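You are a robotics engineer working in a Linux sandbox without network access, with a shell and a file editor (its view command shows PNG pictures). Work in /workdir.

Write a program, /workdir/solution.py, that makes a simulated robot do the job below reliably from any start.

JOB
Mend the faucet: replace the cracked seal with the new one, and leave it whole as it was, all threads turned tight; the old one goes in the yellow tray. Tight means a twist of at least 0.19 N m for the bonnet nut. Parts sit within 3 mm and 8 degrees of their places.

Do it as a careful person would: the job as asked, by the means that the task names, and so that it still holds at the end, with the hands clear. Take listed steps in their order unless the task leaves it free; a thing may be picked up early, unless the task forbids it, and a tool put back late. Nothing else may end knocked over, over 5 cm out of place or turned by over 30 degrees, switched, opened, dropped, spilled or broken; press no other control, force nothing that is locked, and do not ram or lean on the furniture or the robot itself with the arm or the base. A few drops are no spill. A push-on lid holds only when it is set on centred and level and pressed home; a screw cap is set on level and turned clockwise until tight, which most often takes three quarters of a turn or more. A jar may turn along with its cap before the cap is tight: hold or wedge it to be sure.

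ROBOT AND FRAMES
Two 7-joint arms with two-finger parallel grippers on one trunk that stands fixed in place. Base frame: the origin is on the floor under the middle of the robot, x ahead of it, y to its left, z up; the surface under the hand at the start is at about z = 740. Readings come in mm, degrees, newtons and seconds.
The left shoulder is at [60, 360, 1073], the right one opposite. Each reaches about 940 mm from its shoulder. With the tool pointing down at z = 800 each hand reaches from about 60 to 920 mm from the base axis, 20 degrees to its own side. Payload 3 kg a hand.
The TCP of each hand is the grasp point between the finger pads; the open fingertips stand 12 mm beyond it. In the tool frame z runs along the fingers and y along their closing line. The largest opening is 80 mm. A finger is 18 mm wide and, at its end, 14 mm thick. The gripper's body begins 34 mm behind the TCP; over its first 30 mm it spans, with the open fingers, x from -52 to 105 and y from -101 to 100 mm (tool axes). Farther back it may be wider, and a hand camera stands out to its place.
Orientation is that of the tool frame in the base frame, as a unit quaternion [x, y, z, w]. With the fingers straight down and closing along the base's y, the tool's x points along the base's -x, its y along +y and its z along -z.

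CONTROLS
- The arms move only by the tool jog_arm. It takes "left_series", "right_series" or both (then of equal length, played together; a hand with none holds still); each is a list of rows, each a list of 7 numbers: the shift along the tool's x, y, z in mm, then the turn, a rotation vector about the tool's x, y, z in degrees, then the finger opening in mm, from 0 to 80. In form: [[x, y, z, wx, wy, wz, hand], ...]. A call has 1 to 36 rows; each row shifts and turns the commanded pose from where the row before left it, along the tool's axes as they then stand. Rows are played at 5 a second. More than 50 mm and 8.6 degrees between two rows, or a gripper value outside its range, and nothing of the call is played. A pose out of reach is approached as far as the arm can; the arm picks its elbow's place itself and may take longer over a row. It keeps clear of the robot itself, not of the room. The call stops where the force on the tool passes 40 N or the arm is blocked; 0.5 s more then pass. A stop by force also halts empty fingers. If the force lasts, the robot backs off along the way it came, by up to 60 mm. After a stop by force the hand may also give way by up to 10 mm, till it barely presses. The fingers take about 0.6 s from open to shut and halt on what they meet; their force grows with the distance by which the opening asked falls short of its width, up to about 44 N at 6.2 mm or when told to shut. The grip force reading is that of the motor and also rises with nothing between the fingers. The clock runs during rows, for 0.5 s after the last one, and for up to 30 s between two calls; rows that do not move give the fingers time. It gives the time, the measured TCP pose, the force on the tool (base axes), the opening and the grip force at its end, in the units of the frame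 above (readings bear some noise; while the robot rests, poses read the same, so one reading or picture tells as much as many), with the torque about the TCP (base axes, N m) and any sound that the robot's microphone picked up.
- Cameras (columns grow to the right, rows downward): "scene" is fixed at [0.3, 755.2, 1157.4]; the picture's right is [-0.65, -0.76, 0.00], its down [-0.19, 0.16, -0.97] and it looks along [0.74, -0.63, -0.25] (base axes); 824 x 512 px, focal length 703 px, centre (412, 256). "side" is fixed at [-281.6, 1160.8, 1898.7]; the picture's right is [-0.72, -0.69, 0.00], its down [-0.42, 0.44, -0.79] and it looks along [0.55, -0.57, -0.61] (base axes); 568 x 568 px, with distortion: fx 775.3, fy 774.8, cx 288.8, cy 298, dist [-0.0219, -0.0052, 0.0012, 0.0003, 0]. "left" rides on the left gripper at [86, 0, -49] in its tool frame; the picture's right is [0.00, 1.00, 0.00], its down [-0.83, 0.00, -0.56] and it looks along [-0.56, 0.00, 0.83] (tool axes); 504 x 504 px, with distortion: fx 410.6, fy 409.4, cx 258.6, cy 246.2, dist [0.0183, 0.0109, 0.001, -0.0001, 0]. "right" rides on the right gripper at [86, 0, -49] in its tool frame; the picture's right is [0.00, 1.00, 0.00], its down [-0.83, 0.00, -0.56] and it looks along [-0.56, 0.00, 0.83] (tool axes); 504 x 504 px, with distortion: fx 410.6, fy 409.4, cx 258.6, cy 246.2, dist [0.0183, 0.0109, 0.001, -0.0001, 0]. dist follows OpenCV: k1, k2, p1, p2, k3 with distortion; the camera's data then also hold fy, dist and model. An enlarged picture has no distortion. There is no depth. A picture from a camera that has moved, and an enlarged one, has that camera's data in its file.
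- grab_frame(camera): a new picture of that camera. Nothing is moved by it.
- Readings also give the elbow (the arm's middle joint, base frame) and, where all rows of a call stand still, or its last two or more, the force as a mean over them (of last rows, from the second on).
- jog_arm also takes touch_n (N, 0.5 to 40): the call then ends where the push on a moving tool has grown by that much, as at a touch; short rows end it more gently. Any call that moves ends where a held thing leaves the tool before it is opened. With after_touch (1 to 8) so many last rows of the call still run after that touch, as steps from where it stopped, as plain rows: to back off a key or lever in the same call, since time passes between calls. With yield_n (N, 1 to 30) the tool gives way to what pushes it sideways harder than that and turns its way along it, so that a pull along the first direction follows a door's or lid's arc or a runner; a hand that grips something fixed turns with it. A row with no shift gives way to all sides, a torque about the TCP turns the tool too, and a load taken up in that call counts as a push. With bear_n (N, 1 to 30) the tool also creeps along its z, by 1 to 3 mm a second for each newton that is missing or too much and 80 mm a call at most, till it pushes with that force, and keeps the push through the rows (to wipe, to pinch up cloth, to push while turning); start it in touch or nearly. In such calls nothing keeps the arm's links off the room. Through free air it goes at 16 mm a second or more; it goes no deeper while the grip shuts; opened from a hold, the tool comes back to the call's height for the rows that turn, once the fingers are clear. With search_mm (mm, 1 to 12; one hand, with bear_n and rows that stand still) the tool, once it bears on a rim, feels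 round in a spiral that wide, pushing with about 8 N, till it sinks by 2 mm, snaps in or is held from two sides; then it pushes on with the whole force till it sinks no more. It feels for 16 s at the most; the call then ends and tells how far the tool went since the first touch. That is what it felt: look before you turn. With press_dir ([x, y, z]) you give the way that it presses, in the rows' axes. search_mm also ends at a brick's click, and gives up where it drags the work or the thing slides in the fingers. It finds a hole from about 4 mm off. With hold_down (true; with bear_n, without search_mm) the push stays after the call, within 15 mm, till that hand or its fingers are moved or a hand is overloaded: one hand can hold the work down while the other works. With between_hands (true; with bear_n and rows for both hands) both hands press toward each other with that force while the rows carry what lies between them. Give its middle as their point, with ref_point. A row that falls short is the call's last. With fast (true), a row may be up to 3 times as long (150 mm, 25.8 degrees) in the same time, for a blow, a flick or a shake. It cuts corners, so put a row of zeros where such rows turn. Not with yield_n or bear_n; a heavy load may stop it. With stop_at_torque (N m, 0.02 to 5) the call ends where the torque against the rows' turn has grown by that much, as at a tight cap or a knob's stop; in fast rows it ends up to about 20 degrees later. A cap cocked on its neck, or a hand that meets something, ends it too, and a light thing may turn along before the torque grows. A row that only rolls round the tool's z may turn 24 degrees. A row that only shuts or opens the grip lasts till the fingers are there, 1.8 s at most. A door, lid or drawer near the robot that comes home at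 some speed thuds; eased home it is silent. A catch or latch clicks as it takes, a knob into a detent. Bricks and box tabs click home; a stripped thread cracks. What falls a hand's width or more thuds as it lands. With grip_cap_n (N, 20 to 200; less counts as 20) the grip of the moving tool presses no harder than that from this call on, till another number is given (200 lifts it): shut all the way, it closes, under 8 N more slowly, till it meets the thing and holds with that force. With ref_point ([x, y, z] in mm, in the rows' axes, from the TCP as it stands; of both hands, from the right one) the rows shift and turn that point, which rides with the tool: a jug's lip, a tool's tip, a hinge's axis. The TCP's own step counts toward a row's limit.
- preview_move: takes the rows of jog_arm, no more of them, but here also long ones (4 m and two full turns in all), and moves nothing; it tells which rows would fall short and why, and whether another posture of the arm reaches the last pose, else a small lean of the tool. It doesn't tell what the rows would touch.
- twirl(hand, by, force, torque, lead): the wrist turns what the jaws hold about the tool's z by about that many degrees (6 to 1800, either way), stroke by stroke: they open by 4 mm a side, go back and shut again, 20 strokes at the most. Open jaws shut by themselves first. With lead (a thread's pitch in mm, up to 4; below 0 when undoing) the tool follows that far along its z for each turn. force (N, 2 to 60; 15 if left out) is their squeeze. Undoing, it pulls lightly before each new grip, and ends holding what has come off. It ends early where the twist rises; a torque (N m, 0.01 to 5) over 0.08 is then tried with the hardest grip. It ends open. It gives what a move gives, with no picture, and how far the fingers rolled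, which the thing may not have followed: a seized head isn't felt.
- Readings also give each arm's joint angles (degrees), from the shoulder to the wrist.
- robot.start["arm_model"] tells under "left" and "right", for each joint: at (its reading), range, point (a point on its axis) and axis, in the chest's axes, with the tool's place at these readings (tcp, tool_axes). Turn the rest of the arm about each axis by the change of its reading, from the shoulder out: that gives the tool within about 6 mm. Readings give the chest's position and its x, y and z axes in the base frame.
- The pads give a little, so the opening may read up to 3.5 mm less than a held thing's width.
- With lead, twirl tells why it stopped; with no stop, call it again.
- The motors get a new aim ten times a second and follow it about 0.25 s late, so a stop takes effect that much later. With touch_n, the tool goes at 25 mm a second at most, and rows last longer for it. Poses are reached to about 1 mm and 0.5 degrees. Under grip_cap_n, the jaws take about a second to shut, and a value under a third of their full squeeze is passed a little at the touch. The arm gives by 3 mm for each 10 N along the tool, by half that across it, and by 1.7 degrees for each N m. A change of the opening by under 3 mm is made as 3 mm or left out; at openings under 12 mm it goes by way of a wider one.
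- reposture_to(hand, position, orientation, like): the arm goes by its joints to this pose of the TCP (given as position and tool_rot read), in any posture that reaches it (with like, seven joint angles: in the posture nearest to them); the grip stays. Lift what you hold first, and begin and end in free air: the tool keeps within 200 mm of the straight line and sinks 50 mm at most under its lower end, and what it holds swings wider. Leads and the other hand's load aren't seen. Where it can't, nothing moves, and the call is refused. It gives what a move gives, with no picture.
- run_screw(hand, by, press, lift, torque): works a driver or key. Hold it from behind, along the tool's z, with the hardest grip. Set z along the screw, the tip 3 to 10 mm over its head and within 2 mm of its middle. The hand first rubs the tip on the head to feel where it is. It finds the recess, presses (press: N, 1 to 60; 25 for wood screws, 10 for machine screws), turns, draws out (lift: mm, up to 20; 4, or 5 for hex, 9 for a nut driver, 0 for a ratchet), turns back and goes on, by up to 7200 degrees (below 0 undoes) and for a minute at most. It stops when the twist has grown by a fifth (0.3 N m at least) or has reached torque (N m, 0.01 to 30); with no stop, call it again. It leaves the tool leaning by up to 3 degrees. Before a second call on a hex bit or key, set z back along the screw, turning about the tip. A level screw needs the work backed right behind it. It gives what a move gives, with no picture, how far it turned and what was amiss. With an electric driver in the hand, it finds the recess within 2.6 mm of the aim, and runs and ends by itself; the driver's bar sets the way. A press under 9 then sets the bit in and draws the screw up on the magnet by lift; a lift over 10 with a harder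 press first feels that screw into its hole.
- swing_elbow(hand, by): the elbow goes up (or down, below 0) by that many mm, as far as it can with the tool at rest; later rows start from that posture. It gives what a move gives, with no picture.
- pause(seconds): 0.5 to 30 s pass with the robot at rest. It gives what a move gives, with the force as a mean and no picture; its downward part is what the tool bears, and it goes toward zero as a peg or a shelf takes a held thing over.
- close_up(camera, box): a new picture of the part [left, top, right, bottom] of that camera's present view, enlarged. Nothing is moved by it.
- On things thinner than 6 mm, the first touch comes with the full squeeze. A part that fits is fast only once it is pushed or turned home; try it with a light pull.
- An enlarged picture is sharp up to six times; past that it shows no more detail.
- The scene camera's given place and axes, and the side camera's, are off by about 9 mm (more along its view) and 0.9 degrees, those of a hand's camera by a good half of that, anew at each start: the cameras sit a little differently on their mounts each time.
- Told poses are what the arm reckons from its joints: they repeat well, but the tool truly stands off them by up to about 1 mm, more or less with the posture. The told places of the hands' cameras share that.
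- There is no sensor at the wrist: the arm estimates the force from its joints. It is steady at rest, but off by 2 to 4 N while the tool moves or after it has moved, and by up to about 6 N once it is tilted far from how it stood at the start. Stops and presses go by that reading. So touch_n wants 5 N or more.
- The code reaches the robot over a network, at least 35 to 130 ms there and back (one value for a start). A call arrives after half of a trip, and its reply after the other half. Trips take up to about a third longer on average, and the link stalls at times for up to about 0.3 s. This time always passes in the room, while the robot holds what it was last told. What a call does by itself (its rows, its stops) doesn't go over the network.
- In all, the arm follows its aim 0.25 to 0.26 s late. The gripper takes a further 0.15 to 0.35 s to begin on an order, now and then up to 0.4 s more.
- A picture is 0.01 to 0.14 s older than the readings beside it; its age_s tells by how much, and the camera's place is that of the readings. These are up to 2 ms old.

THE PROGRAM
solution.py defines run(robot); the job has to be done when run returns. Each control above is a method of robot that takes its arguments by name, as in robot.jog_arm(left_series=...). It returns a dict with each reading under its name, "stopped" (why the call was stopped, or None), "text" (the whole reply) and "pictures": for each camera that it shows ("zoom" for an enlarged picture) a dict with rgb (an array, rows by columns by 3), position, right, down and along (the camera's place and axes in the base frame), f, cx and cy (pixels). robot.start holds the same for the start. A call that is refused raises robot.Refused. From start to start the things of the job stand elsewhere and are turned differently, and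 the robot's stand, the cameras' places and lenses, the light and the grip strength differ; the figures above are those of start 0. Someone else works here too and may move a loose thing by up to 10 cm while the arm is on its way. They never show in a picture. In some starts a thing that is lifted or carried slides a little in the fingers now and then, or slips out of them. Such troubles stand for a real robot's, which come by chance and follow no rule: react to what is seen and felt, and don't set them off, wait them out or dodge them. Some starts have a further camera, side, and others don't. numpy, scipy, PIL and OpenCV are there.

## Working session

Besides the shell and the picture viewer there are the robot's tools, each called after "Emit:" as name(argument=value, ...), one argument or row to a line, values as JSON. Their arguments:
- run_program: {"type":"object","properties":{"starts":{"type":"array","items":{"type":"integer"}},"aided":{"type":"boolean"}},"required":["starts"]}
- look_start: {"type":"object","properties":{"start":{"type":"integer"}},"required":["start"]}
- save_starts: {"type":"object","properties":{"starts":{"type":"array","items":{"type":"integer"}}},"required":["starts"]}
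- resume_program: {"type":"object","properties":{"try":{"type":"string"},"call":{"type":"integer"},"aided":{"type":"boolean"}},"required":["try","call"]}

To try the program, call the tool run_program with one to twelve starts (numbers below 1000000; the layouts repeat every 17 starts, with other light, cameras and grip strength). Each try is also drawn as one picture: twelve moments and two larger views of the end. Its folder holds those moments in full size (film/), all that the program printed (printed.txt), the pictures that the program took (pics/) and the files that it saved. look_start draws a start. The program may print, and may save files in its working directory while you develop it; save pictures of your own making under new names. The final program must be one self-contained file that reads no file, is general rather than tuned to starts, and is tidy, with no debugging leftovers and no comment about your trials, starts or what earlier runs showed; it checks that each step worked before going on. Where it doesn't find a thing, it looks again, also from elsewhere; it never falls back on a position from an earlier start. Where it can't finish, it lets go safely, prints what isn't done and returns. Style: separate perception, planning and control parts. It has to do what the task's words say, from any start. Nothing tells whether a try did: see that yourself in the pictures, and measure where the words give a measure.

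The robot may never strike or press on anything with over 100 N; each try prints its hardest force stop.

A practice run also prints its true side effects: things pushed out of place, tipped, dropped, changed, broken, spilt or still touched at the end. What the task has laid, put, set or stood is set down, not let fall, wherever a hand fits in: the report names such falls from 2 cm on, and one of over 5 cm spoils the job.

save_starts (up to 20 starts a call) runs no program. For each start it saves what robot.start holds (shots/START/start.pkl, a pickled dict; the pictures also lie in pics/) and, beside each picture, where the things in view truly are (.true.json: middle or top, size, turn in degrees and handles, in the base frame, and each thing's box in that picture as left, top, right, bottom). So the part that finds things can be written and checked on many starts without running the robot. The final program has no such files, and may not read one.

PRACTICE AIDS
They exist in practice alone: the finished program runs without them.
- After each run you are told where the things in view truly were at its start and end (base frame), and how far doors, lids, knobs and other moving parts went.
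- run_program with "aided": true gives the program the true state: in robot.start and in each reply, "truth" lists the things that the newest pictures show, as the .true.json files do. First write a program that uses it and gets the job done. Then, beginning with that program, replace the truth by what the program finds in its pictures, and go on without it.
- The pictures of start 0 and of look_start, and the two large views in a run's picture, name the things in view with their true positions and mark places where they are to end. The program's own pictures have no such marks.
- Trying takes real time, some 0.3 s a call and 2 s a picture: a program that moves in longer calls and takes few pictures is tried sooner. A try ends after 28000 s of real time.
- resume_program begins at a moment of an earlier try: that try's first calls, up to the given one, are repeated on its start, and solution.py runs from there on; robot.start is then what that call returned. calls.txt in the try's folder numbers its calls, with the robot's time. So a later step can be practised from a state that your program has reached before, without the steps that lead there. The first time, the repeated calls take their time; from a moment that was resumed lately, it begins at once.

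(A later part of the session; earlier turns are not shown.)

```bash
cd /workdir; cat solution.py | tail -60; cat runs/012_start4/solution.py | tail -120
```

```text
        return s.jog([[0,0,0,0,0,0,gap]]*3,'grip',**kw)
    def snap(s,cam=None):
        r=s.r.grab_frame(camera=cam or s.side); 
        for t in r.get('truth',[]):
            if SEEN.get(t['name'])!=t and t['name'] not in ('scrap','faucet leaflet','yellow tray'):
                print('   truth',t['name'],t.get('centre'),t.get('size'),t['yaw'],t.get('tilt'),t.get('foot_top_z'))
            SEEN[t['name']]=t
        return r
    def zoom_at(s,P,half,cam=None):
        cam=cam or s.side
        r=s.snap(cam); c=r['pictures'][cam]
        d=np.array(P)-c['position']; z=d@c['along']
        u=c['cx']+c['f']*(d@c['right'])/z; v=c['cy']+c['f']*(d@c['down'])/z; h=c['f']*half/z
        H,W=c['rgb'].shape[:2]
        b=[max(0,u-h),max(0,v-h),min(W,u+h),min(H,v+h)]
        return s.r.close_up(camera=cam,box=[int(x) for x in b])
    def zoom(s,cam,c,P,half):
        d=np.array(P)-c['position']; z=d@c['along']
        u=c['cx']+c['f']*(d@c['right'])/z; v=c['cy']+c['f']*(d@c['down'])/z; h=c['f']*half/z
        return s.r.close_up(camera=cam,box=[int(x) for x in [u-h,v-h,u+h,v+h]])

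def pad():
    print(' '*2500)
def take(L,p,yaw=-90,up=60,gap=80):
    L.go([p[0],p[1],1000],down(yaw),gap=gap)
    L.go(p,step=20)
    L.grip(0)
    L.by([0,0,8],step=2)
    L.by([0,0,up],step=15)
def put(L,p):
    L.go([p[0],p[1],L.cp[2]])
    L.go([p[0],p[1],p[2]+8])
    L.go([p[0],p[1],p[2]-6],step=2,touch_n=6)
    L.grip(80)
    L.by([0,0,60])
def roll(L,deg,dz=0,**kw):
    n=int(np.ceil(abs(deg)/20))
    return L.jog([[0,0,-dz/n,0,0,-deg/n,L.gap]]*n,'roll',**kw)
def exact(L,p,R=None,n=3,**kw):
    R=L.cR if R is None else R
    L.go(p,R,**kw)
    for i in range(n):
        e=np.array(p)-L.p; rv=Rot.from_matrix(L.R.T@R).as_rotvec(degrees=True)
        if np.linalg.norm(e)<0.45 and np.linalg.norm(rv)<0.3: break
        L.jog([[*map(float,L.R.T@e),*map(float,rv),L.gap]],'fix')
    L.cp=np.array(p,float);L.cR=R
def tr(res,name):
    return [(t['centre'],t['yaw'],t['tilt'],t['foot_top_z']) for t in res.get('truth',[]) if t['name']==name]
def run(robot):
    L=X(robot,'left',0)
    for k in range(3):
        r=L.call('twirl',hand='left',by=1800,force=20,lead=1.5,torque=0.3)
        print(tr(L.snap('scene'),'bonnet nut'))
        if r['stopped']: break
    L.go([670,20,903],L.cR,gap=60); 
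    yaw=Rot.from_matrix(L.R@DOWN.T).as_euler('zyx',degrees=True)[0]
    L.go(R=down(0)); exact(L,[670,20,903],down(0)); L.grip(0,grip_cap_n=200)
    for k in range(25):
        r=L.jog([[0,0,0,0,0,2,0]]); print('   ',tr(r,'bonnet nut'))
    pad()
    def by(s,d,**kw): return s.go(s.cp+np.array(d,float),**kw)
    def grip(s,gap,**kw):
        s.gap=gap
        return s.jog([[0,0,0,0,0,0,gap]]*3,'grip',**kw)
    def snap(s,cam=None):
        r=s.r.grab_frame(camera=cam or s.side); 
        for t in r.get('truth',[]):
            if SEEN.get(t['name'])!=t and t['name'] not in ('scrap','faucet leaflet','yellow tray'):
                print('   truth',t['name'],t.get('centre'),t.get('size'),t['yaw'],t.get('tilt'),t.get('foot_top_z'))
            SEEN[t['name']]=t
        return r
    def zoom_at(s,P,half,cam=None):
        cam=cam or s.side
        r=s.snap(cam); c=r['pictures'][cam]
        d=np.array(P)-c['position']; z=d@c['along']
        u=c['cx']+c['f']*(d@c['right'])/z; v=c['cy']+c['f']*(d@c['down'])/z; h=c['f']*half/z
        H,W=c['rgb'].shape[:2]
        b=[max(0,u-h),max(0,v-h),min(W,u+h),min(H,v+h)]
        return s.r.close_up(camera=cam,box=[int(x) for x in b])
    def zoom(s,cam,c,P,half):
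        d=np.array(P)-c['position']; z=d@c['along']
        u=c['cx']+c['f']*(d@c['right'])/z; v=c['cy']+c['f']*(d@c['down'])/z; h=c['f']*half/z
        return s.r.close_up(camera=cam,box=[int(x) for x in [u-h,v-h,u+h,v+h]])

def pad():
    print(' '*2500)
def take(L,p,yaw=-90,up=60,gap=80):
    L.go([p[0],p[1],1000],down(yaw),gap=gap)
    L.go(p,step=20)
    L.grip(0)
    L.by([0,0,8],step=2)
    L.by([0,0,up],step=15)
def put(L,p):
    L.go([p[0],p[1],L.cp[2]])
    L.go([p[0],p[1],p[2]+8])
    L.go([p[0],p[1],p[2]-6],step=2,touch_n=6)
    L.grip(80)
    L.by([0,0,60])
def roll(L,deg,dz=0,**kw):
    n=int(np.ceil(abs(deg)/20))
    return L.jog([[0,0,-dz/n,0,0,-deg/n,L.gap]]*n,'roll',**kw)
def exact(L,p,R=None,n=3,**kw):
    R=L.cR if R is None else R
    L.go(p,R,**kw)
    for i in range(n):
        e=np.array(p)-L.p; rv=Rot.from_matrix(L.R.T@R).as_rotvec(degrees=True)
        if np.linalg.norm(e)<0.45 and np.linalg.norm(rv)<0.3: break
        L.jog([[*map(float,L.R.T@e),*map(float,rv),L.gap]],'fix')
    L.cp=np.array(p,float);L.cR=R
import time
class A(X):
    held=None; rel=None
    def upd(s,res,tag=''):
        super().upd(res,tag)
        for t in res.get('truth',[]): TR[t['name']]=t
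        if s.held in [t['name'] for t in res.get('truth',[])]:
            t=TR[s.held]; rel=np.r_[s.R.T@(np.array(t['centre'])-s.p), t['yaw']-Rot.from_matrix(s.R@DOWN.T).as_euler('zyx',degrees=True)[0], t['tilt']]
            if s.rel is None: s.rel=rel
            d=rel-s.rel; d[3]=(d[3]+180)%360-180
            if np.abs(d[:3]).max()>1.4 or np.abs(d[3:]).max()>1.6:
                print('EVENT',s.held,res['time_s'],'moved in hand',d,'at',s.p,'gap',res['left_finger_gap'],res['stopped']); s.rel=rel
        if res['stopped'] and 'left the tool' in res['stopped']:
            print('EVENT LOST',s.held,res['time_s'],s.p); s.held=None; s.call('pause',seconds=3); s.snap('scene'); s.snap('side'); s.snap(); raise SystemExit
        return res
TR={}
def run(robot):
    try: job(robot)
    except SystemExit: pass
    pad()
def job(robot):
    L=A(robot,'left'); Rr=X(robot,'right')
    Rr.go([350,-450,1150],down(-20))
    for t in robot.start['truth']: TR[t['name']]=t
    F=np.array(TR['trim sleeve']['centre'][:2]); S=np.array(TR['new seal']['centre'][:2])
    spots=[np.array(p) for p in [(400,-100),(400,30),(400,160),(400,290),(400,420),(520,400),(520,280),(520,160),(520,30),(520,-100)] if np.linalg.norm(S-p)>120]
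    def at(xy,z): return [xy[0],xy[1],z]
    def grab(name,xy,z,yaw=-90,gap=80,cap=200,over=1000):
        L.go(at(L.cp,max(over,L.cp[2]))); L.go(at(xy,over),down(yaw),gap=gap)
        exact(L,at(xy,z+45),down(yaw),n=1); L.snap()
        L.go(at(xy,z),step=15); L.grip(0,grip_cap_n=cap); L.held=name; L.rel=None
    def lift(z):
        L.by([0,0,8],step=2); L.go(at(L.cp,z),step=15)
    def park(xy,z):
        L.go(at(xy,L.cp[2])); L.go(at(xy,z+8)); L.go(at(xy,z-6),step=2,touch_n=6)
        L.held=None; L.grip(80); L.by([0,0,60])
    def fit(name,z0,z1,force=6):
        L.go(at(L.cp,z0+15)); L.go(at(F,z0+15),down(-90)); exact(L,at(F,z0+5),down(-90),n=1); L.snap()
        L.go(at(F,z1-3-force*.3),step=3,touch_n=force)
        print('FIT',name,L.p[2]-z1,TR[name])
    grab('faucet handle',F,936); lift(965); park(spots[0],755)
    grab('trim sleeve',F,905); lift(1012); park(spots[2],807)
    grab('bonnet nut',F,903,yaw=-210); L.held=None
    for k in range(6):
        roll(L,270,1.125)
        if k<5: L.grip(58); roll(L,-270); L.grip(0)
    L.held='bonnet nut'; L.rel=None
    lift(1005); L.go(R=down(-90)); park(spots[3],799)
    grab('faucet cartridge',F,903,gap=55); lift(925); park(spots[1],778)
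    grab('cracked seal',F,870,gap=55,cap=25); lift(900); park([560,-180],754)
    t=TR['new seal']; yaw=(t['yaw']+180)%180-180
    if np.linalg.norm(np.array(t['centre'][:2])-[60,360])>790 or np.linalg.norm(np.array(t['centre'][:2])-F)<110: return
    grab('new seal',t['centre'],753.5,yaw=yaw,gap=55,cap=25); lift(900)
    fit('new seal',887,869.5); L.held=None; L.grip(55)
    grab('faucet cartridge',TR['faucet cartridge']['centre'],778,gap=55); lift(925)
    fit('faucet cartridge',911,903); L.held=None; L.grip(55)
    grab('bonnet nut',TR['bonnet nut']['centre'],799); lift(1005)
    fit('bonnet nut',995,903); L.held=None
    L.grip(58); roll(L,135); L.grip(0)
    for k in range(8):
        r=L.jog([[0,0,1.5/24,0,0,15,0]]*18,'screw',stop_at_torque=0.3,bear_n=4)
        print('NUT',TR['bonnet nut'])
        L.grip(58)
        if r['stopped']: break
        exact(L,at(F,L.p[2]),n=0); roll(L,270); L.grip(0)
    grab('trim sleeve',TR['trim sleeve']['centre'],807); lift(1012)
    fit('trim sleeve',1001,905,25); L.held=None; L.grip(80)
    c=TR['faucet handle']['centre']
    grab('faucet handle',[c[0],c[1]-36],755); lift(965)
    fit('faucet handle',950,936,15); L.held=None; L.grip(80)
    L.by([0,0,100]); L.snap()
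```

Emit:
resume_program(
  try="012_start4",
  call=140,
  aided=true,
)

```text
start 4: the program ran to its end; ended at 387 s after 36 calls; force stops 0; side effects: mx bonnet is still touched; picture: runs/015_start4/film.png
truly, at the start (base frame, mm): new seal middle [553.0, 72.0, 744.0], turned 117.0 degrees; faucet handle middle [670.0, 57.0, 936.0], turned -90.0 degrees; trim sleeve middle [670.0, 20.0, 879.0], turned -90.0 degrees; scrap top [704.0, -174.0, 744.0], turned -71.0 degrees; faucet leaflet middle [756.0, 363.0, 873.0], turned -92.0 degrees; yellow tray middle [704.0, -174.0, 752.0], turned -71.0 degrees
truly, at the end (base frame, mm): new seal middle [670.0, 20.0, 860.0], turned 89.0 degrees; faucet cartridge middle [670.0, 20.0, 899.0], turned -90.0 degrees; pressure ring middle [670.0, 21.0, 900.0], turned -90.0 degrees; faucet handle middle [402.0, -65.0, 757.0], turned -90.0 degrees; bonnet nut middle [670.0, 20.0, 876.0], turned -56.0 degrees; trim sleeve middle [400.0, 161.0, 780.0], turned -90.0 degrees; cracked seal middle [560.0, -181.0, 744.0], turned -90.0 degrees; scrap top [704.0, -174.0, 744.0], turned -71.0 degrees; yellow tray middle [704.0, -174.0, 752.0], turned -71.0 degrees; faucet leaflet middle [756.0, 363.0, 873.0], turned -92.0 degrees
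```

View /workdir/start0/pics/000_scene.png

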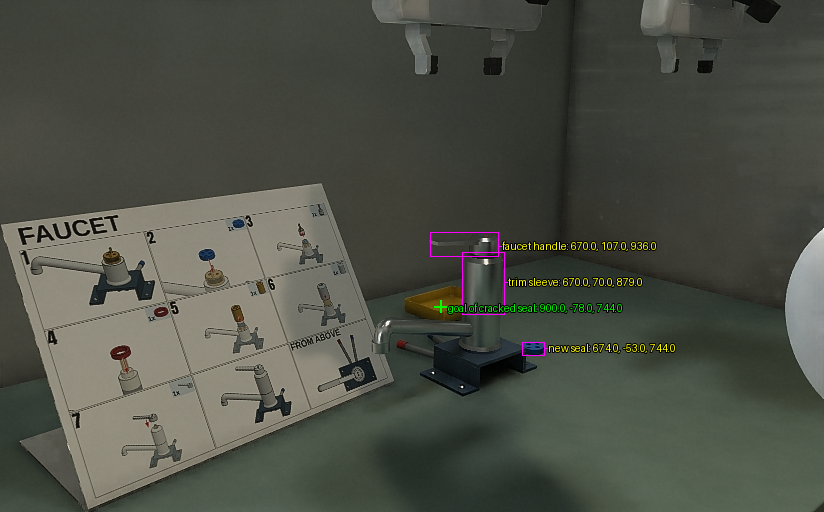

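```bash
cd /workdir; cut -c1-600 runs/015_start4/printed.txt | grep -v '^\s*$'; cat runs/015_start4/calls.txt | tail -40 | cut -c1-200
```

```text
[twirl] t=308.8 p=[669.4  19.5 904.9] d=[ 0.1  0.9 -4. ] e=[119.74   0.03   0.41] F=[-0.5, 0.7, -1.4] T=[-0.11, -0.01, 0.06] gap=72.4 gf=0.0 stop=None ['fingers rolled: 1050.0', 'strokes: 7']
   truth new seal [670.0, 20.0, 860.0] [34.0, 34.0, 9.0] 89.0 0 [856.0, 865.0]
   truth faucet cartridge [670.0, 20.0, 899.0] [35.0, 35.0, 69.0] -90.0 0 [865.0, 934.0]
   truth pressure ring [670.0, 21.0, 900.0] [35.0, 35.0, 9.0] -90.0 0 [896.0, 905.0]
   truth faucet handle [402.0, -65.0, 757.0] [112.0, 40.0, 35.0] -90.0 0 [740.0, 775.0]
   truth bonnet nut [670.0, 20.0, 878.0] [48.0, 48.0, 65.0] -24.0 0 [846.0, 911.0]
   truth trim sleeve [400.0, 161.0, 780.0] [56.0, 56.0, 81.0] -90.0 0 [740.0, 821.0]
   truth cracked seal [560.0, -181.0, 744.0] [34.0, 34.0, 9.0] -90.0 0 [740.0, 749.0]
[([670.0, 20.0, 878.0], -24.0, 0, [846.0, 911.0])]
[twirl] t=357.2 p=[669.2  19.6 903.6] d=[-0.2  0.1 -1.3] e=[-40.97   0.28   0.23] F=[0.5, -1.7, -1.8] T=[0.2, 0.1, 0.09] gap=72.2 gf=0.1 stop=the twist at the wrist rose to the torque asked for ['fingers rolled: 389.0', 'strokes: 5', 'stopped: the twist at the wrist rose to the torque asked for']
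   truth bonnet nut [670.0, 20.0, 876.0] [48.0, 48.0, 65.0] -56.0 0 [844.0, 909.0]
[([670.0, 20.0, 876.0], -56.0, 0, [844.0, 909.0])]
[go] t=358.6 p=[670.   20.2 902.7] d=[ 0.   0.2 -0.3] e=[-40.97   0.28   0.23] F=[1.1, -0.2, -0.7] T=[0.02, 0.17, 0.02] gap=60.2 gf=0.0 stop=None []
[go] t=360.4 p=[669.9  20.1 902.8] d=[-0.1  0.1 -0.2] e=[ 0.46  0.   -0.  ] F=[0.3, -0.4, -2.7] T=[0.1, 0.05, -0.09] gap=60.2 gf=0.1 stop=None []
[go] t=361.3 p=[669.8  20.3 902.8] d=[-0.2  0.3 -0.2] e=[ 0.34  0.   -0.  ] F=[-0.1, -0.9, -2.6] T=[0.07, 0.0, -0.08] gap=60.2 gf=0.0 stop=None []
[fix] t=362.1 p=[669.9  20.4 902.8] d=[-0.3  0.7 -0.4] e=[-0.23  0.   -0.  ] F=[0.3, -0.6, -1.8] T=[0.08, 0.06, -0.03] gap=60.2 gf=0.1 stop=None []
[fix] t=362.9 p=[670.5  19.6 903.7] d=[0.2 0.3 0.3] e=[-0.23  0.   -0.  ] F=[1.9, -0.9, -1.0] T=[0.14, 0.33, -0.05] gap=60.2 gf=0.0 stop=None []
[fix] t=363.9 p=[668.7  19.8 902.5] d=[-1.1  0.1 -0.2] e=[ 0.34  0.   -0.  ] F=[1.9, -0.7, -2.9] T=[0.07, 0.16, -0.08] gap=60.2 gf=0.0 stop=None []
[grip] t=365.8 p=[669.1  19.4 902.8] d=[-0.9 -0.6 -0.2] e=[ 0.34  0.   -0.  ] F=[-1.7, -0.4, -2.6] T=[-0.05, 0.08, -0.03] gap=47.6 gf=34.1 stop=None []
[jog] t=366.6 p=[669.8  19.3 902.7] d=[-0.2 -0.7 -0.3] e=[-1.15  0.   -0.  ] F=[-1.6, -4.6, -0.6] T=[0.22, 0.07, 0.46] gap=47.6 gf=34.3 stop=None []
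    [([670.0, 20.0, 876.0], -56.0, 0, [844.0, 909.0])]
[jog] t=367.4 p=[669.8  19.3 902.7] d=[-0.2 -0.7 -0.3] e=[-3.21  0.   -0.  ] F=[-0.7, -2.7, -2.6] T=[0.08, 0.15, 0.33] gap=47.6 gf=33.5 stop=None []
    [([670.0, 20.0, 876.0], -56.0, 0, [844.0, 909.0])]
[jog] t=368.2 p=[669.8  19.3 902.7] d=[-0.2 -0.7 -0.3] e=[-5.16  0.   -0.  ] F=[3.7, -2.1, -2.0] T=[0.01, 0.28, 0.22] gap=47.2 gf=32.9 stop=None []
    [([670.0, 20.0, 876.0], -56.0, 0, [844.0, 909.0])]
[jog] t=369.0 p=[669.5  19.3 902.7] d=[-0.5 -0.7 -0.3] e=[-7.45 -0.11 -0.01] F=[1.0, -2.5, -0.5] T=[0.34, 0.17, 0.15] gap=46.8 gf=32.1 stop=None []
    [([670.0, 20.0, 876.0], -56.0, 0, [844.0, 909.0])]
[jog] t=370.0 p=[669.6  19.3 902.7] d=[-0.4 -0.7 -0.3] e=[-9.29 -0.11 -0.01] F=[-0.9, 0.4, -2.0] T=[-0.06, 0.02, 0.13] gap=46.6 gf=30.5 stop=None []
    [([670.0, 20.0, 876.0], -56.0, 0, [844.0, 909.0])]
[jog] t=370.8 p=[669.6  19.3 902.7] d=[-0.4 -0.7 -0.3] e=[-11.25  -0.11  -0.01] F=[0.1, 0.2, -2.9] T=[-0.03, 0.06, 0.1] gap=46.2 gf=29.3 stop=None []
    [([670.0, 20.0, 876.0], -56.0, 0, [844.0, 909.0])]
[jog] t=371.6 p=[669.9  19.3 902.7] d=[-0.1 -0.7 -0.3] e=[-12.06  -0.11  -0.01] F=[0.2, -0.8, -2.7] T=[0.03, 0.09, 0.86] gap=46.4 gf=29.6 stop=None []
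    [([670.0, 20.0, 876.0], -56.0, 0, [844.0, 909.0])]
[jog] t=372.4 p=[669.4  19.3 902.7] d=[-0.6 -0.7 -0.3] e=[-13.89  -0.11  -0.01] F=[-0.5, -0.1, -0.8] T=[-0.04, 0.07, 0.83] gap=46.8 gf=30.8 stop=None []
    [([670.0, 20.0, 876.0], -56.0, 0, [844.0, 909.0])]
[jog] t=373.2 p=[670.1  19.1 902.7] d=[ 0.1 -0.9 -0.3] e=[-16.44  -0.11  -0.02] F=[4.8, -2.1, -1.0] T=[-0.11, 0.34, 0.89] gap=47.2 gf=32.2 stop=None []
    [([670.0, 20.0, 876.0], -56.0, 0, [844.0, 909.0])]
[jog] t=374.2 p=[669.4  19.4 902.7] d=[-0.6 -0.6 -0.3] e=[-18.19  -0.11  -0.02] F=[0.6, -3.6, -0.9] T=[0.18, 0.1, 0.8] gap=47.2 gf=33.2 stop=None []
    [([670.0, 20.0, 876.0], -56.0, 0, [844.0, 909.0])]
[jog] t=375.1 p=[669.6  19.3 902.7] d=[-0.4 -0.7 -0.3] e=[-20.28  -0.11  -0.02] F=[1.7, -3.3, -0.8] T=[0.24, 0.14, 0.81] gap=47.6 gf=33.1 stop=None []
    [([670.0, 20.0, 876.0], -56.0, 0, [844.0, 909.0])]
[jog] t=375.9 p=[669.7  19.2 902.7] d=[-0.3 -0.8 -0.3] e=[-22.49  -0.11  -0.02] F=[1.4, -2.3, -0.5] T=[0.16, 0.1, 0.71] gap=47.6 gf=33.7 stop=None []
    [([670.0, 20.0, 876.0], -56.0, 0, [844.0, 909.0])]
[jog] t=376.7 p=[669.4  19.4 902.7] d=[-0.6 -0.6 -0.3] e=[-24.82  -0.11  -0.02] F=[-0.6, -2.1, -0.4] T=[0.02, 0.21, 0.51] gap=47.8 gf=34.3 stop=None []
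    [([670.0, 20.0, 876.0], -56.0, 0, [844.0, 909.0])]
[jog] t=377.5 p=[669.5  19.3 902.7] d=[-0.5 -0.7 -0.3] e=[-26.82   0.    -0.  ] F=[1.0, -1.6, -2.2] T=[0.02, 0.28, 0.45] gap=47.8 gf=33.8 stop=None []
    [([670.0, 20.0, 876.0], -56.0, 0, [844.0, 909.0])]
[jog] t=378.4 p=[669.6  19.3 902.7] d=[-0.4 -0.7 -0.3] e=[-28.82   0.    -0.  ] F=[1.6, -0.5, -2.6] T=[0.06, 0.13, 0.5] gap=47.6 gf=33.8 stop=None []
    [([670.0, 20.0, 876.0], -56.0, 0, [844.0, 909.0])]
[jog] t=379.2 p=[669.7  19.2 902.7] d=[-0.3 -0.8 -0.3] e=[-30.85   0.    -0.  ] F=[2.1, 1.1, -1.3] T=[-0.2, 0.17, 0.51] gap=47.6 gf=33.4 stop=None []
    [([670.0, 20.0, 876.0], -56.0, 0, [844.0, 909.0])]
[jog] t=380.0 p=[669.4  19.4 902.7] d=[-0.6 -0.6 -0.3] e=[-33.35  -0.11  -0.03] F=[3.8, -3.3, -1.6] T=[0.15, 0.28, 0.21] gap=47.4 gf=33.6 stop=None []
    [([670.0, 20.0, 876.0], -56.0, 0, [844.0, 909.0])]
[jog] t=380.8 p=[669.4  19.4 902.7] d=[-0.6 -0.6 -0.3] e=[-35.17  -0.11  -0.03] F=[-1.4, -2.7, -2.4] T=[0.08, 0.03, 0.2] gap=47.2 gf=33.0 stop=None []
    [([670.0, 20.0, 876.0], -56.0, 0, [844.0, 909.0])]
[jog] t=381.6 p=[669.5  19.3 902.7] d=[-0.5 -0.7 -0.3] e=[-37.3   -0.11  -0.04] F=[-0.3, -0.8, -1.9] T=[-0.04, 0.08, 0.24] gap=47.0 gf=31.7 stop=None []
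    [([670.0, 20.0, 876.0], -56.0, 0, [844.0, 909.0])]
[jog] t=382.5 p=[669.6  19.3 902.7] d=[-0.4 -0.7 -0.3] e=[-39.15  -0.11  -0.04] F=[1.4, -1.6, -1.1] T=[0.14, 0.13, 0.17] gap=46.6 gf=31.0 stop=None []
    [([670.0, 20.0, 876.0], -56.0, 0, [844.0, 909.0])]
[jog] t=383.3 p=[669.7  19.2 902.8] d=[-0.3 -0.8 -0.2] e=[-41.22  -0.11  -0.04] F=[0.3, -2.6, -0.7] T=[0.18, 0.09, 0.12] gap=46.2 gf=28.8 stop=None []
    [([670.0, 20.0, 876.0], -56.0, 0, [844.0, 909.0])]
[jog] t=384.1 p=[669.5  19.3 902.8] d=[-0.5 -0.7 -0.2] e=[-42.2   -0.11  -0.04] F=[1.3, -2.1, 0.2] T=[0.02, 0.15, 0.82] gap=46.4 gf=30.1 stop=None []
    [([670.0, 20.0, 876.0], -56.0, 0, [844.0, 909.0])]
[jog] t=384.9 p=[669.5  19.3 902.8] d=[-0.5 -0.7 -0.2] e=[-44.05  -0.11  -0.04] F=[0.1, 1.6, -2.3] T=[-0.2, 0.04, 0.9] gap=46.8 gf=30.9 stop=None []
    [([670.0, 20.0, 876.0], -56.0, 0, [844.0, 909.0])]
[jog] t=385.7 p=[669.6  19.3 902.8] d=[-0.4 -0.7 -0.2] e=[-45.9   -0.11  -0.04] F=[0.7, -0.3, -1.5] T=[-0.09, 0.06, 0.87] gap=47.0 gf=32.4 stop=None []
    [([670.0, 20.0, 876.0], -56.0, 0, [844.0, 909.0])]
[jog] t=386.5 p=[669.6  19.2 902.8] d=[-0.4 -0.8 -0.2] e=[-48.67   0.05  -0.1 ] F=[0.8, -0.1, -1.9] T=[-0.1, 0.07, 0.67] gap=47.4 gf=33.8 stop=None []
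    [([670.0, 20.0, 876.0], -56.0, 0, [844.0, 909.0])]
137 234.7 s jog_arm
138 235.6 s jog_arm
139 235.7 s grab_frame
140 242.9 s jog_arm
141 308.8 s twirl
142 308.9 s grab_frame
143 357.2 s twirl
144 357.3 s grab_frame
145 358.6 s jog_arm
146 360.4 s jog_arm
147 361.3 s jog_arm
148 362.1 s jog_arm
149 362.9 s jog_arm
150 363.9 s jog_arm
151 365.8 s jog_arm
152 366.6 s jog_arm
153 367.4 s jog_arm
154 368.2 s jog_arm
155 369.0 s jog_arm
156 370.0 s jog_arm
157 370.8 s jog_arm
158 371.6 s jog_arm
159 372.4 s jog_arm
160 373.2 s jog_arm
161 374.2 s jog_arm
162 375.1 s jog_arm
163 375.9 s jog_arm
164 376.7 s jog_arm
165 377.5 s jog_arm
166 378.4 s jog_arm
167 379.2 s jog_arm
168 380.0 s jog_arm
169 380.8 s jog_arm
170 381.6 s jog_arm
171 382.5 s jog_arm
172 383.3 s jog_arm
173 384.1 s jog_arm
174 384.9 s jog_arm
175 385.7 s jog_arm
176 386.5 s jog_arm
```

```bash
cd /workdir; ls runs/012_start0/pics | grep png | tr '\n' ' '; python3 vw.py v/a.png 4 0.8 $(ls runs/012_start0/pics/*left.png | sed -n '2,17p'); cat vw.py
```

```text
000_left.png 000_right.png 000_scene.png 000_side.png 006_left.png 023_left.png 041_left.png 089_left.png 105_left.png 122_left.png 132_left.png 140_left.png 150_left.png 158_left.png 168_left.png 203_left.png 213_left.png 222_left.png 232_left.png 236_left.png from PIL import Image, ImageDraw
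import sys
def mont(files,cols,name,scale=1.0,labels=True):
    ims=[Image.open(f).convert('RGB') if isinstance(f,str) else f for f in files]
    if scale!=1: ims=[i.resize((int(i.size[0]*scale),int(i.size[1]*scale)),Image.LANCZOS) for i in ims]
    w=max(i.size[0] for i in ims);h=max(i.size[1] for i in ims)
    M=Image.new('RGB',(w*cols,h*((len(ims)+cols-1)//cols)))
    for k,i in enumerate(ims):
        if labels and isinstance(files[k],str):
            ImageDraw.Draw(i).text((3,3),'/'.join(files[k].split('/')[-3:]).replace('/pics',''),fill=(255,255,0))
        M.paste(i,((k%cols)*w,(k//cols)*h))
    M.save(name)
if __name__=='__main__':
    mont(sys.argv[4:],int(sys.argv[2]),sys.argv[1],float(sys.argv[3]))
```

View /workdir/v/a.png

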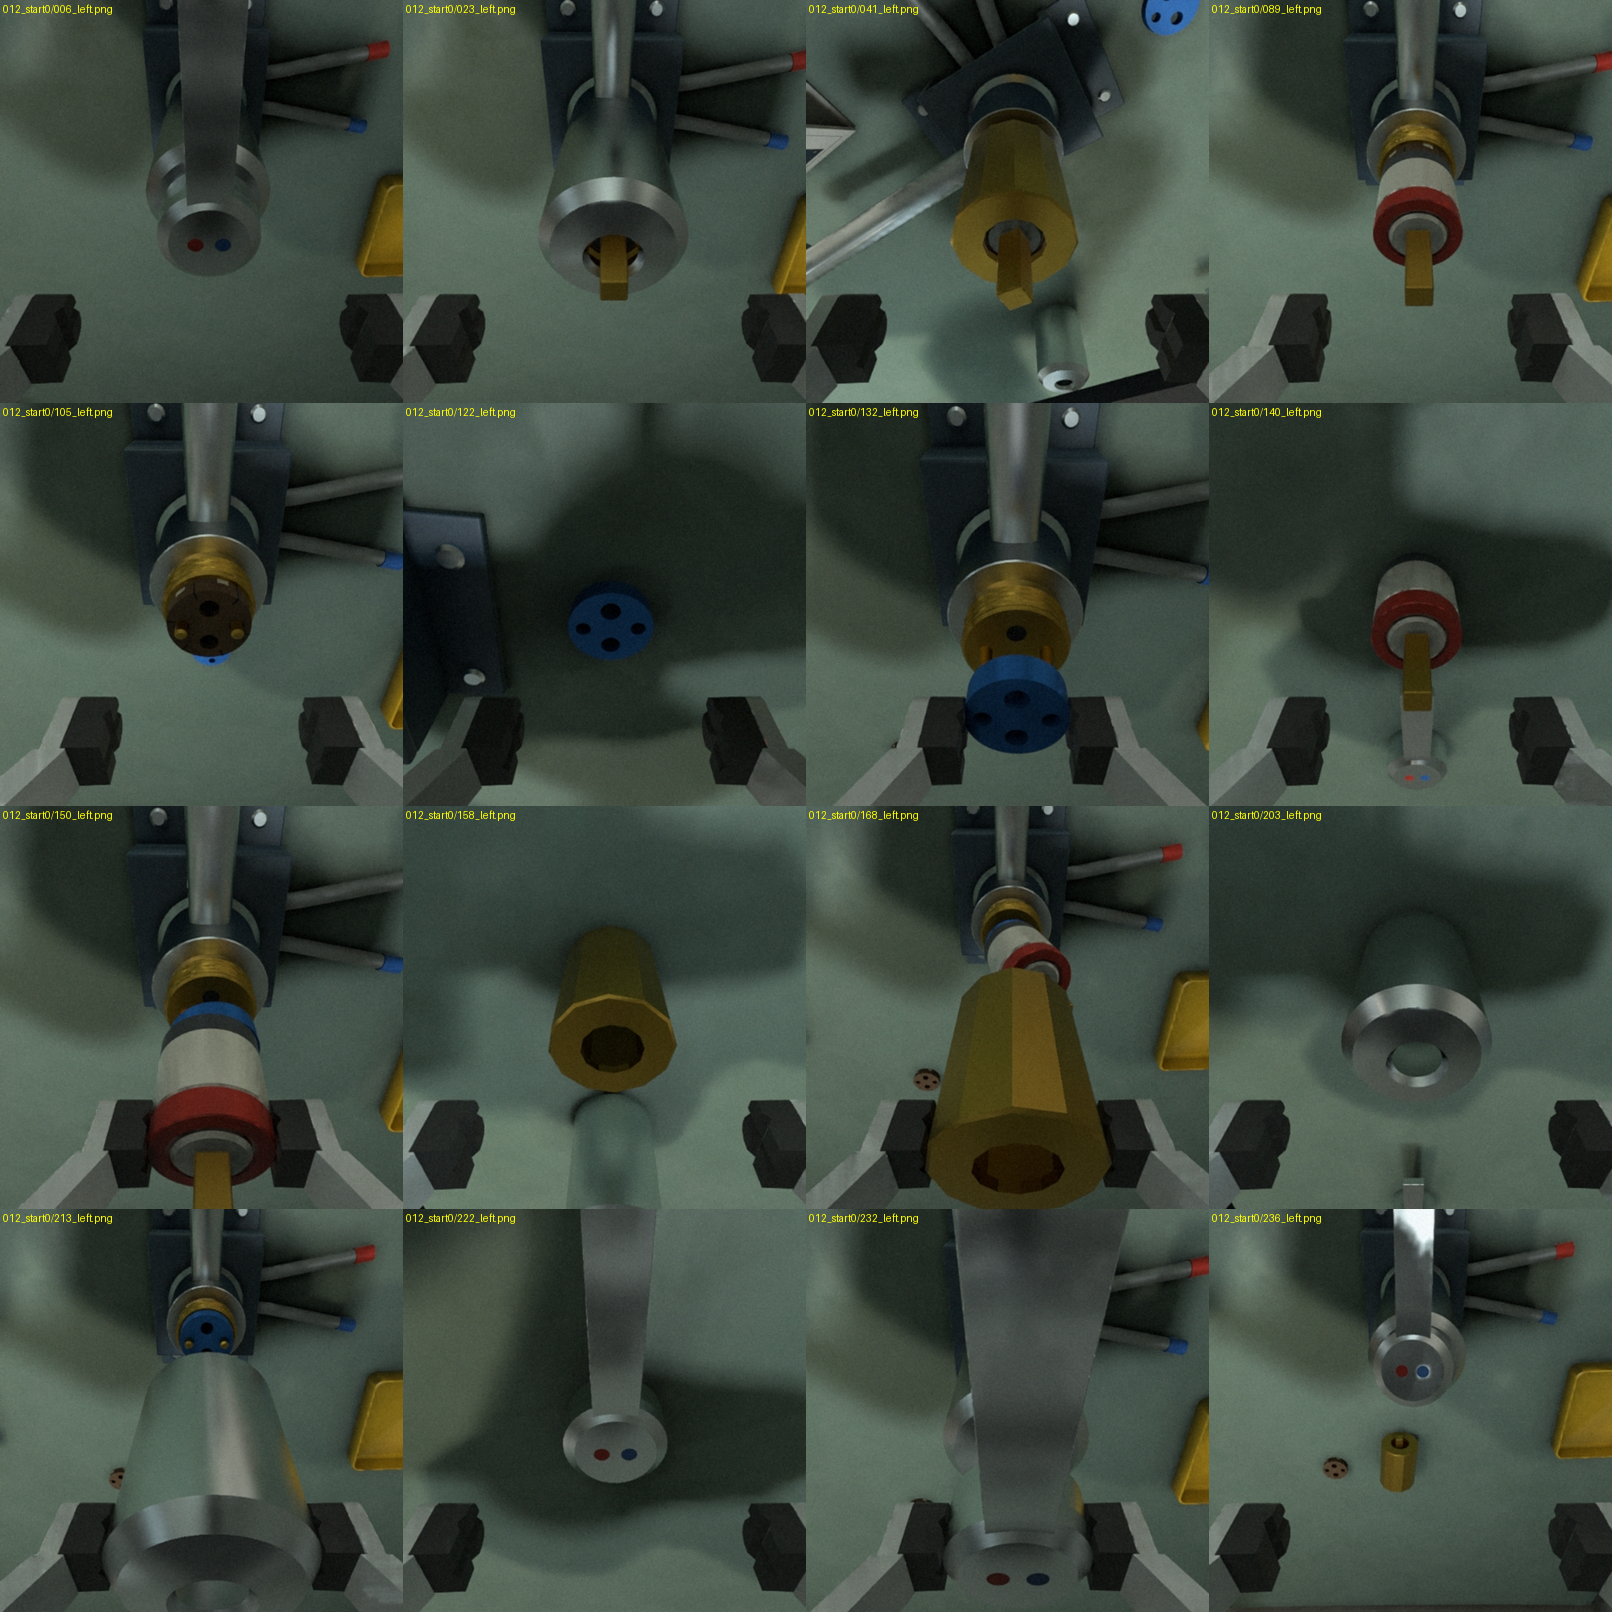

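```bash
cd /workdir; grep -n -v '^\s*$' runs/012_start0/printed.txt | sed -n '195,262p' | cut -c1-260
```

```text
195:[grip] t=304.9 p=[401.1 161.8 807.1] d=[ 0.1 -0.2  0.1] e=[-89.84  -0.16   0.  ] F=[1.2, -0.3, 0.1] T=[0.08, 0.14, 0.09] gap=55.4 gf=44.1 stop=None ['stops so far: 1, the hardest at 47 N']
196:[go] t=306.4 p=[401.  162.2 815. ] d=[0.  0.2 0. ] e=[-89.84  -0.16   0.  ] F=[1.8, 0.3, -2.0] T=[0.0, 0.16, -0.14] gap=55.4 gf=44.6 stop=None ['stops so far: 1, the hardest at 47 N']
197:[go] t=309.7 p=[ 400.1  163.1 1013.2] d=[-0.9  1.1  1.2] e=[-89.84  -0.16   0.  ] F=[1.3, -0.6, -3.2] T=[0.08, 0.14, -0.15] gap=55.4 gf=43.9 stop=None ['stops so far: 1, the hardest at 47 N']
198:[go] t=310.5 p=[ 400.9  162.4 1016.7] d=[-0.1  0.4  0.7] e=[-89.84  -0.16   0.  ] F=[0.9, 0.1, -3.0] T=[0.08, 0.17, -0.03] gap=55.4 gf=43.5 stop=None ['stops so far: 1, the hardest at 47 N']
199:[go] t=312.9 p=[ 670.2   71.4 1018. ] d=[0.2 1.4 2. ] e=[-89.84  -0.24  -0.08] F=[0.3, 0.3, -0.9] T=[-0.12, 0.09, -0.02] gap=55.4 gf=44.3 stop=None ['stops so far: 1, the hardest at 47 N']
200:[go] t=313.7 p=[ 670.1   71.4 1007.3] d=[0.1 1.4 1.3] e=[-89.84  -0.16   0.  ] F=[1.7, -0.3, -0.2] T=[0.13, 0.19, 0.02] gap=55.4 gf=44.1 stop=None ['stops so far: 1, the hardest at 47 N']
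201:[fix] t=314.5 p=[ 670.    69.8 1006.3] d=[0.11 1.2  1.6 ] e=[-89.84  -0.16   0.  ] F=[1.1, -0.2, -0.5] T=[0.11, 0.11, 0.02] gap=55.4 gf=43.9 stop=None ['stops so far: 1, the hardest at 47 N']
202:   truth trim sleeve [670.0, 69.0, 980.0] [56.0, 56.0, 81.0] -90.0 0 [940.0, 1021.0]
203:[go] t=322.4 p=[670.2  69.3 905.8] d=[ 0.2  -0.7   5.43] e=[-89.84  -0.32  -0.32] F=[-0.3, -0.2, 6.1] T=[-0.03, 0.11, 0.04] gap=55.4 gf=43.7 stop=None ['stops so far: 1, the hardest at 47 N']
204:[go] t=323.4 p=[670.1  70.  904.5] d=[ 0.1  0.  10. ] e=[-89.68  -0.16  -0.32] F=[-7.5, 3.8, 16.6] T=[-0.01, 0.28, 0.05] gap=55.4 gf=44.4 stop=None ['heard: snap', 'stops so far: 1, the hardest at 47 N']
205:EVENT trim sleeve 323.4 moved in hand [ 0.34 -0.09 -1.5  -0.16  0.  ] at [670.1  70.  904.5] gap 55.4 None
206:FIT trim sleeve -0.5 {'name': 'trim sleeve', 'centre': [670.0, 70.0, 879.0], 'size': [56.0, 56.0, 81.0], 'yaw': -90.0, 'tilt': 0, 'foot_top_z': [838.0, 919.0]}
207:[grip] t=325.5 p=[670.   70.  904.5] d=[ 0.  0. 10.] e=[-89.68  -0.16  -0.32] F=[0.0, -0.7, 0.3] T=[0.02, 0.1, 0.01] gap=80.1 gf=0.0 stop=None ['stops so far: 1, the hardest at 47 N']
208:[go] t=326.9 p=[ 669.8   70.3 1001.5] d=[-0.2  0.3  1.5] e=[-90.16  -0.08  -0.24] F=[0.4, -0.8, 0.1] T=[0.07, 0.11, 0.03] gap=80.1 gf=0.1 stop=None ['stops so far: 1, the hardest at 47 N']
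209:[go] t=329.4 p=[ 399.8  -99.5 1002.2] d=[-0.2  0.5  2.2] e=[-90.16  -0.32  -0.16] F=[1.3, 1.2, -1.4] T=[-0.02, 0.24, 0.02] gap=80.1 gf=0.1 stop=None ['stops so far: 1, the hardest at 47 N']
210:[go] t=331.2 p=[ 399.7 -100.4  802.3] d=[-0.3 -0.4  2.3] e=[-90.16   0.    -0.16] F=[1.2, -0.7, -0.2] T=[0.09, 0.28, -0.03] gap=80.1 gf=0.0 stop=None ['stops so far: 1, the hardest at 47 N']
211:[fix] t=332.0 p=[ 399.6 -100.2  800.2] d=[-0.7  -0.61  2.5 ] e=[-90.16   0.08  -0.08] F=[1.0, -0.9, 0.5] T=[0.11, 0.22, -0.01] gap=80.1 gf=0.1 stop=None ['stops so far: 1, the hardest at 47 N']
212:   truth trim sleeve [670.0, 70.0, 879.0] [56.0, 56.0, 81.0] -90.0 0 [838.0, 919.0]
213:[go] t=333.4 p=[399.8 -99.4 755.2] d=[-0.2  0.6  0.2] e=[-90.16   0.08  -0.08] F=[0.2, -0.1, 0.2] T=[0.07, 0.06, -0.08] gap=80.1 gf=0.1 stop=None ['stops so far: 1, the hardest at 47 N']
214:[grip] t=335.3 p=[400.1 -99.8 755. ] d=[0.1 0.2 0. ] e=[-90.     0.08  -0.08] F=[0.5, -0.1, -0.2] T=[0.07, 0.13, -0.07] gap=39.3 gf=44.2 stop=None ['stops so far: 1, the hardest at 47 N']
215:[go] t=336.7 p=[399.8 -99.6 762.7] d=[-0.2  0.4 -0.3] e=[-90.     0.    -0.16] F=[0.5, -0.7, -2.1] T=[-0.02, 0.25, -0.12] gap=39.3 gf=44.2 stop=None ['stops so far: 1, the hardest at 47 N']
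216:[go] t=340.1 p=[ 399.4 -100.   964.7] d=[-0.6  0.  -0.3] e=[-90.     0.08  -0.08] F=[1.9, -0.6, -2.2] T=[0.12, 0.36, -0.09] gap=39.3 gf=44.3 stop=None ['stops so far: 1, the hardest at 47 N']
217:[go] t=340.9 p=[ 399.5 -100.   964.5] d=[-0.5  0.  -0.5] e=[-90.     0.    -0.16] F=[1.9, -0.5, -2.5] T=[0.09, 0.37, -0.1] gap=39.3 gf=44.4 stop=None ['stops so far: 1, the hardest at 47 N']
218:[go] t=343.5 p=[670.   70.7 964.3] d=[ 0.   0.7 -0.7] e=[-90.16   0.08  -0.24] F=[-0.1, -0.5, -1.5] T=[0.03, 0.03, -0.06] gap=39.3 gf=44.3 stop=None ['stops so far: 1, the hardest at 47 N']
219:[go] t=344.4 p=[669.8  70.5 955. ] d=[-0.2  0.5  0. ] e=[-90.     0.    -0.16] F=[0.0, -0.9, 0.1] T=[0.17, 0.06, 0.05] gap=39.3 gf=44.3 stop=None ['stops so far: 1, the hardest at 47 N']
220:[fix] t=345.1 p=[669.8  70.6 954.4] d=[-0.4  1.1 -0.6] e=[-90.     0.08  -0.24] F=[0.1, -1.0, 0.0] T=[0.18, 0.09, 0.06] gap=39.3 gf=44.3 stop=None ['stops so far: 1, the hardest at 47 N']
221:   truth faucet handle [670.0, 106.0, 957.0] [112.0, 40.0, 35.0] -91.0 0 [940.0, 975.0]
222:[go] t=347.6 p=[669.8  70.2 934.1] d=[-0.2  0.2  5.6] e=[-90.    -0.08   0.08] F=[-1.6, 1.2, 9.1] T=[0.15, 0.32, 0.08] gap=39.3 gf=43.7 stop=None ['stops so far: 1, the hardest at 47 N']
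223:FIT faucet handle -1.8999999999999773 {'name': 'faucet handle', 'centre': [670.0, 106.0, 937.0], 'size': [112.0, 40.0, 35.0], 'yaw': -91.0, 'tilt': 0, 'foot_top_z': [919.0, 954.0]}
224:[grip] t=349.7 p=[669.7  70.3 934.1] d=[-0.3  0.3  5.6] e=[-89.84  -0.08   0.08] F=[1.1, -0.3, 0.3] T=[0.12, 0.15, 0.1] gap=79.8 gf=0.1 stop=None ['stops so far: 1, the hardest at 47 N']
225:[go] t=350.9 p=[ 669.4   69.9 1028.5] d=[-0.6 -0.1  0. ] e=[-89.84  -0.08   0.08] F=[0.7, -0.1, -1.8] T=[-0.01, 0.13, -0.11] gap=79.8 gf=0.1 stop=None ['stops so far: 1, the hardest at 47 N']
226:   truth faucet cartridge [649.0, -146.0, 760.0] [35.0, 35.0, 69.0] -2.0 90 [739.0, 780.0]
227:   truth faucet handle [668.0, 113.0, 929.0] [112.0, 40.0, 35.0] -91.0 15 [897.0, 961.0]
228:   truth bonnet nut [649.0, -151.0, 763.0] [48.0, 48.0, 65.0] -5.0 90 [729.0, 797.0]
```

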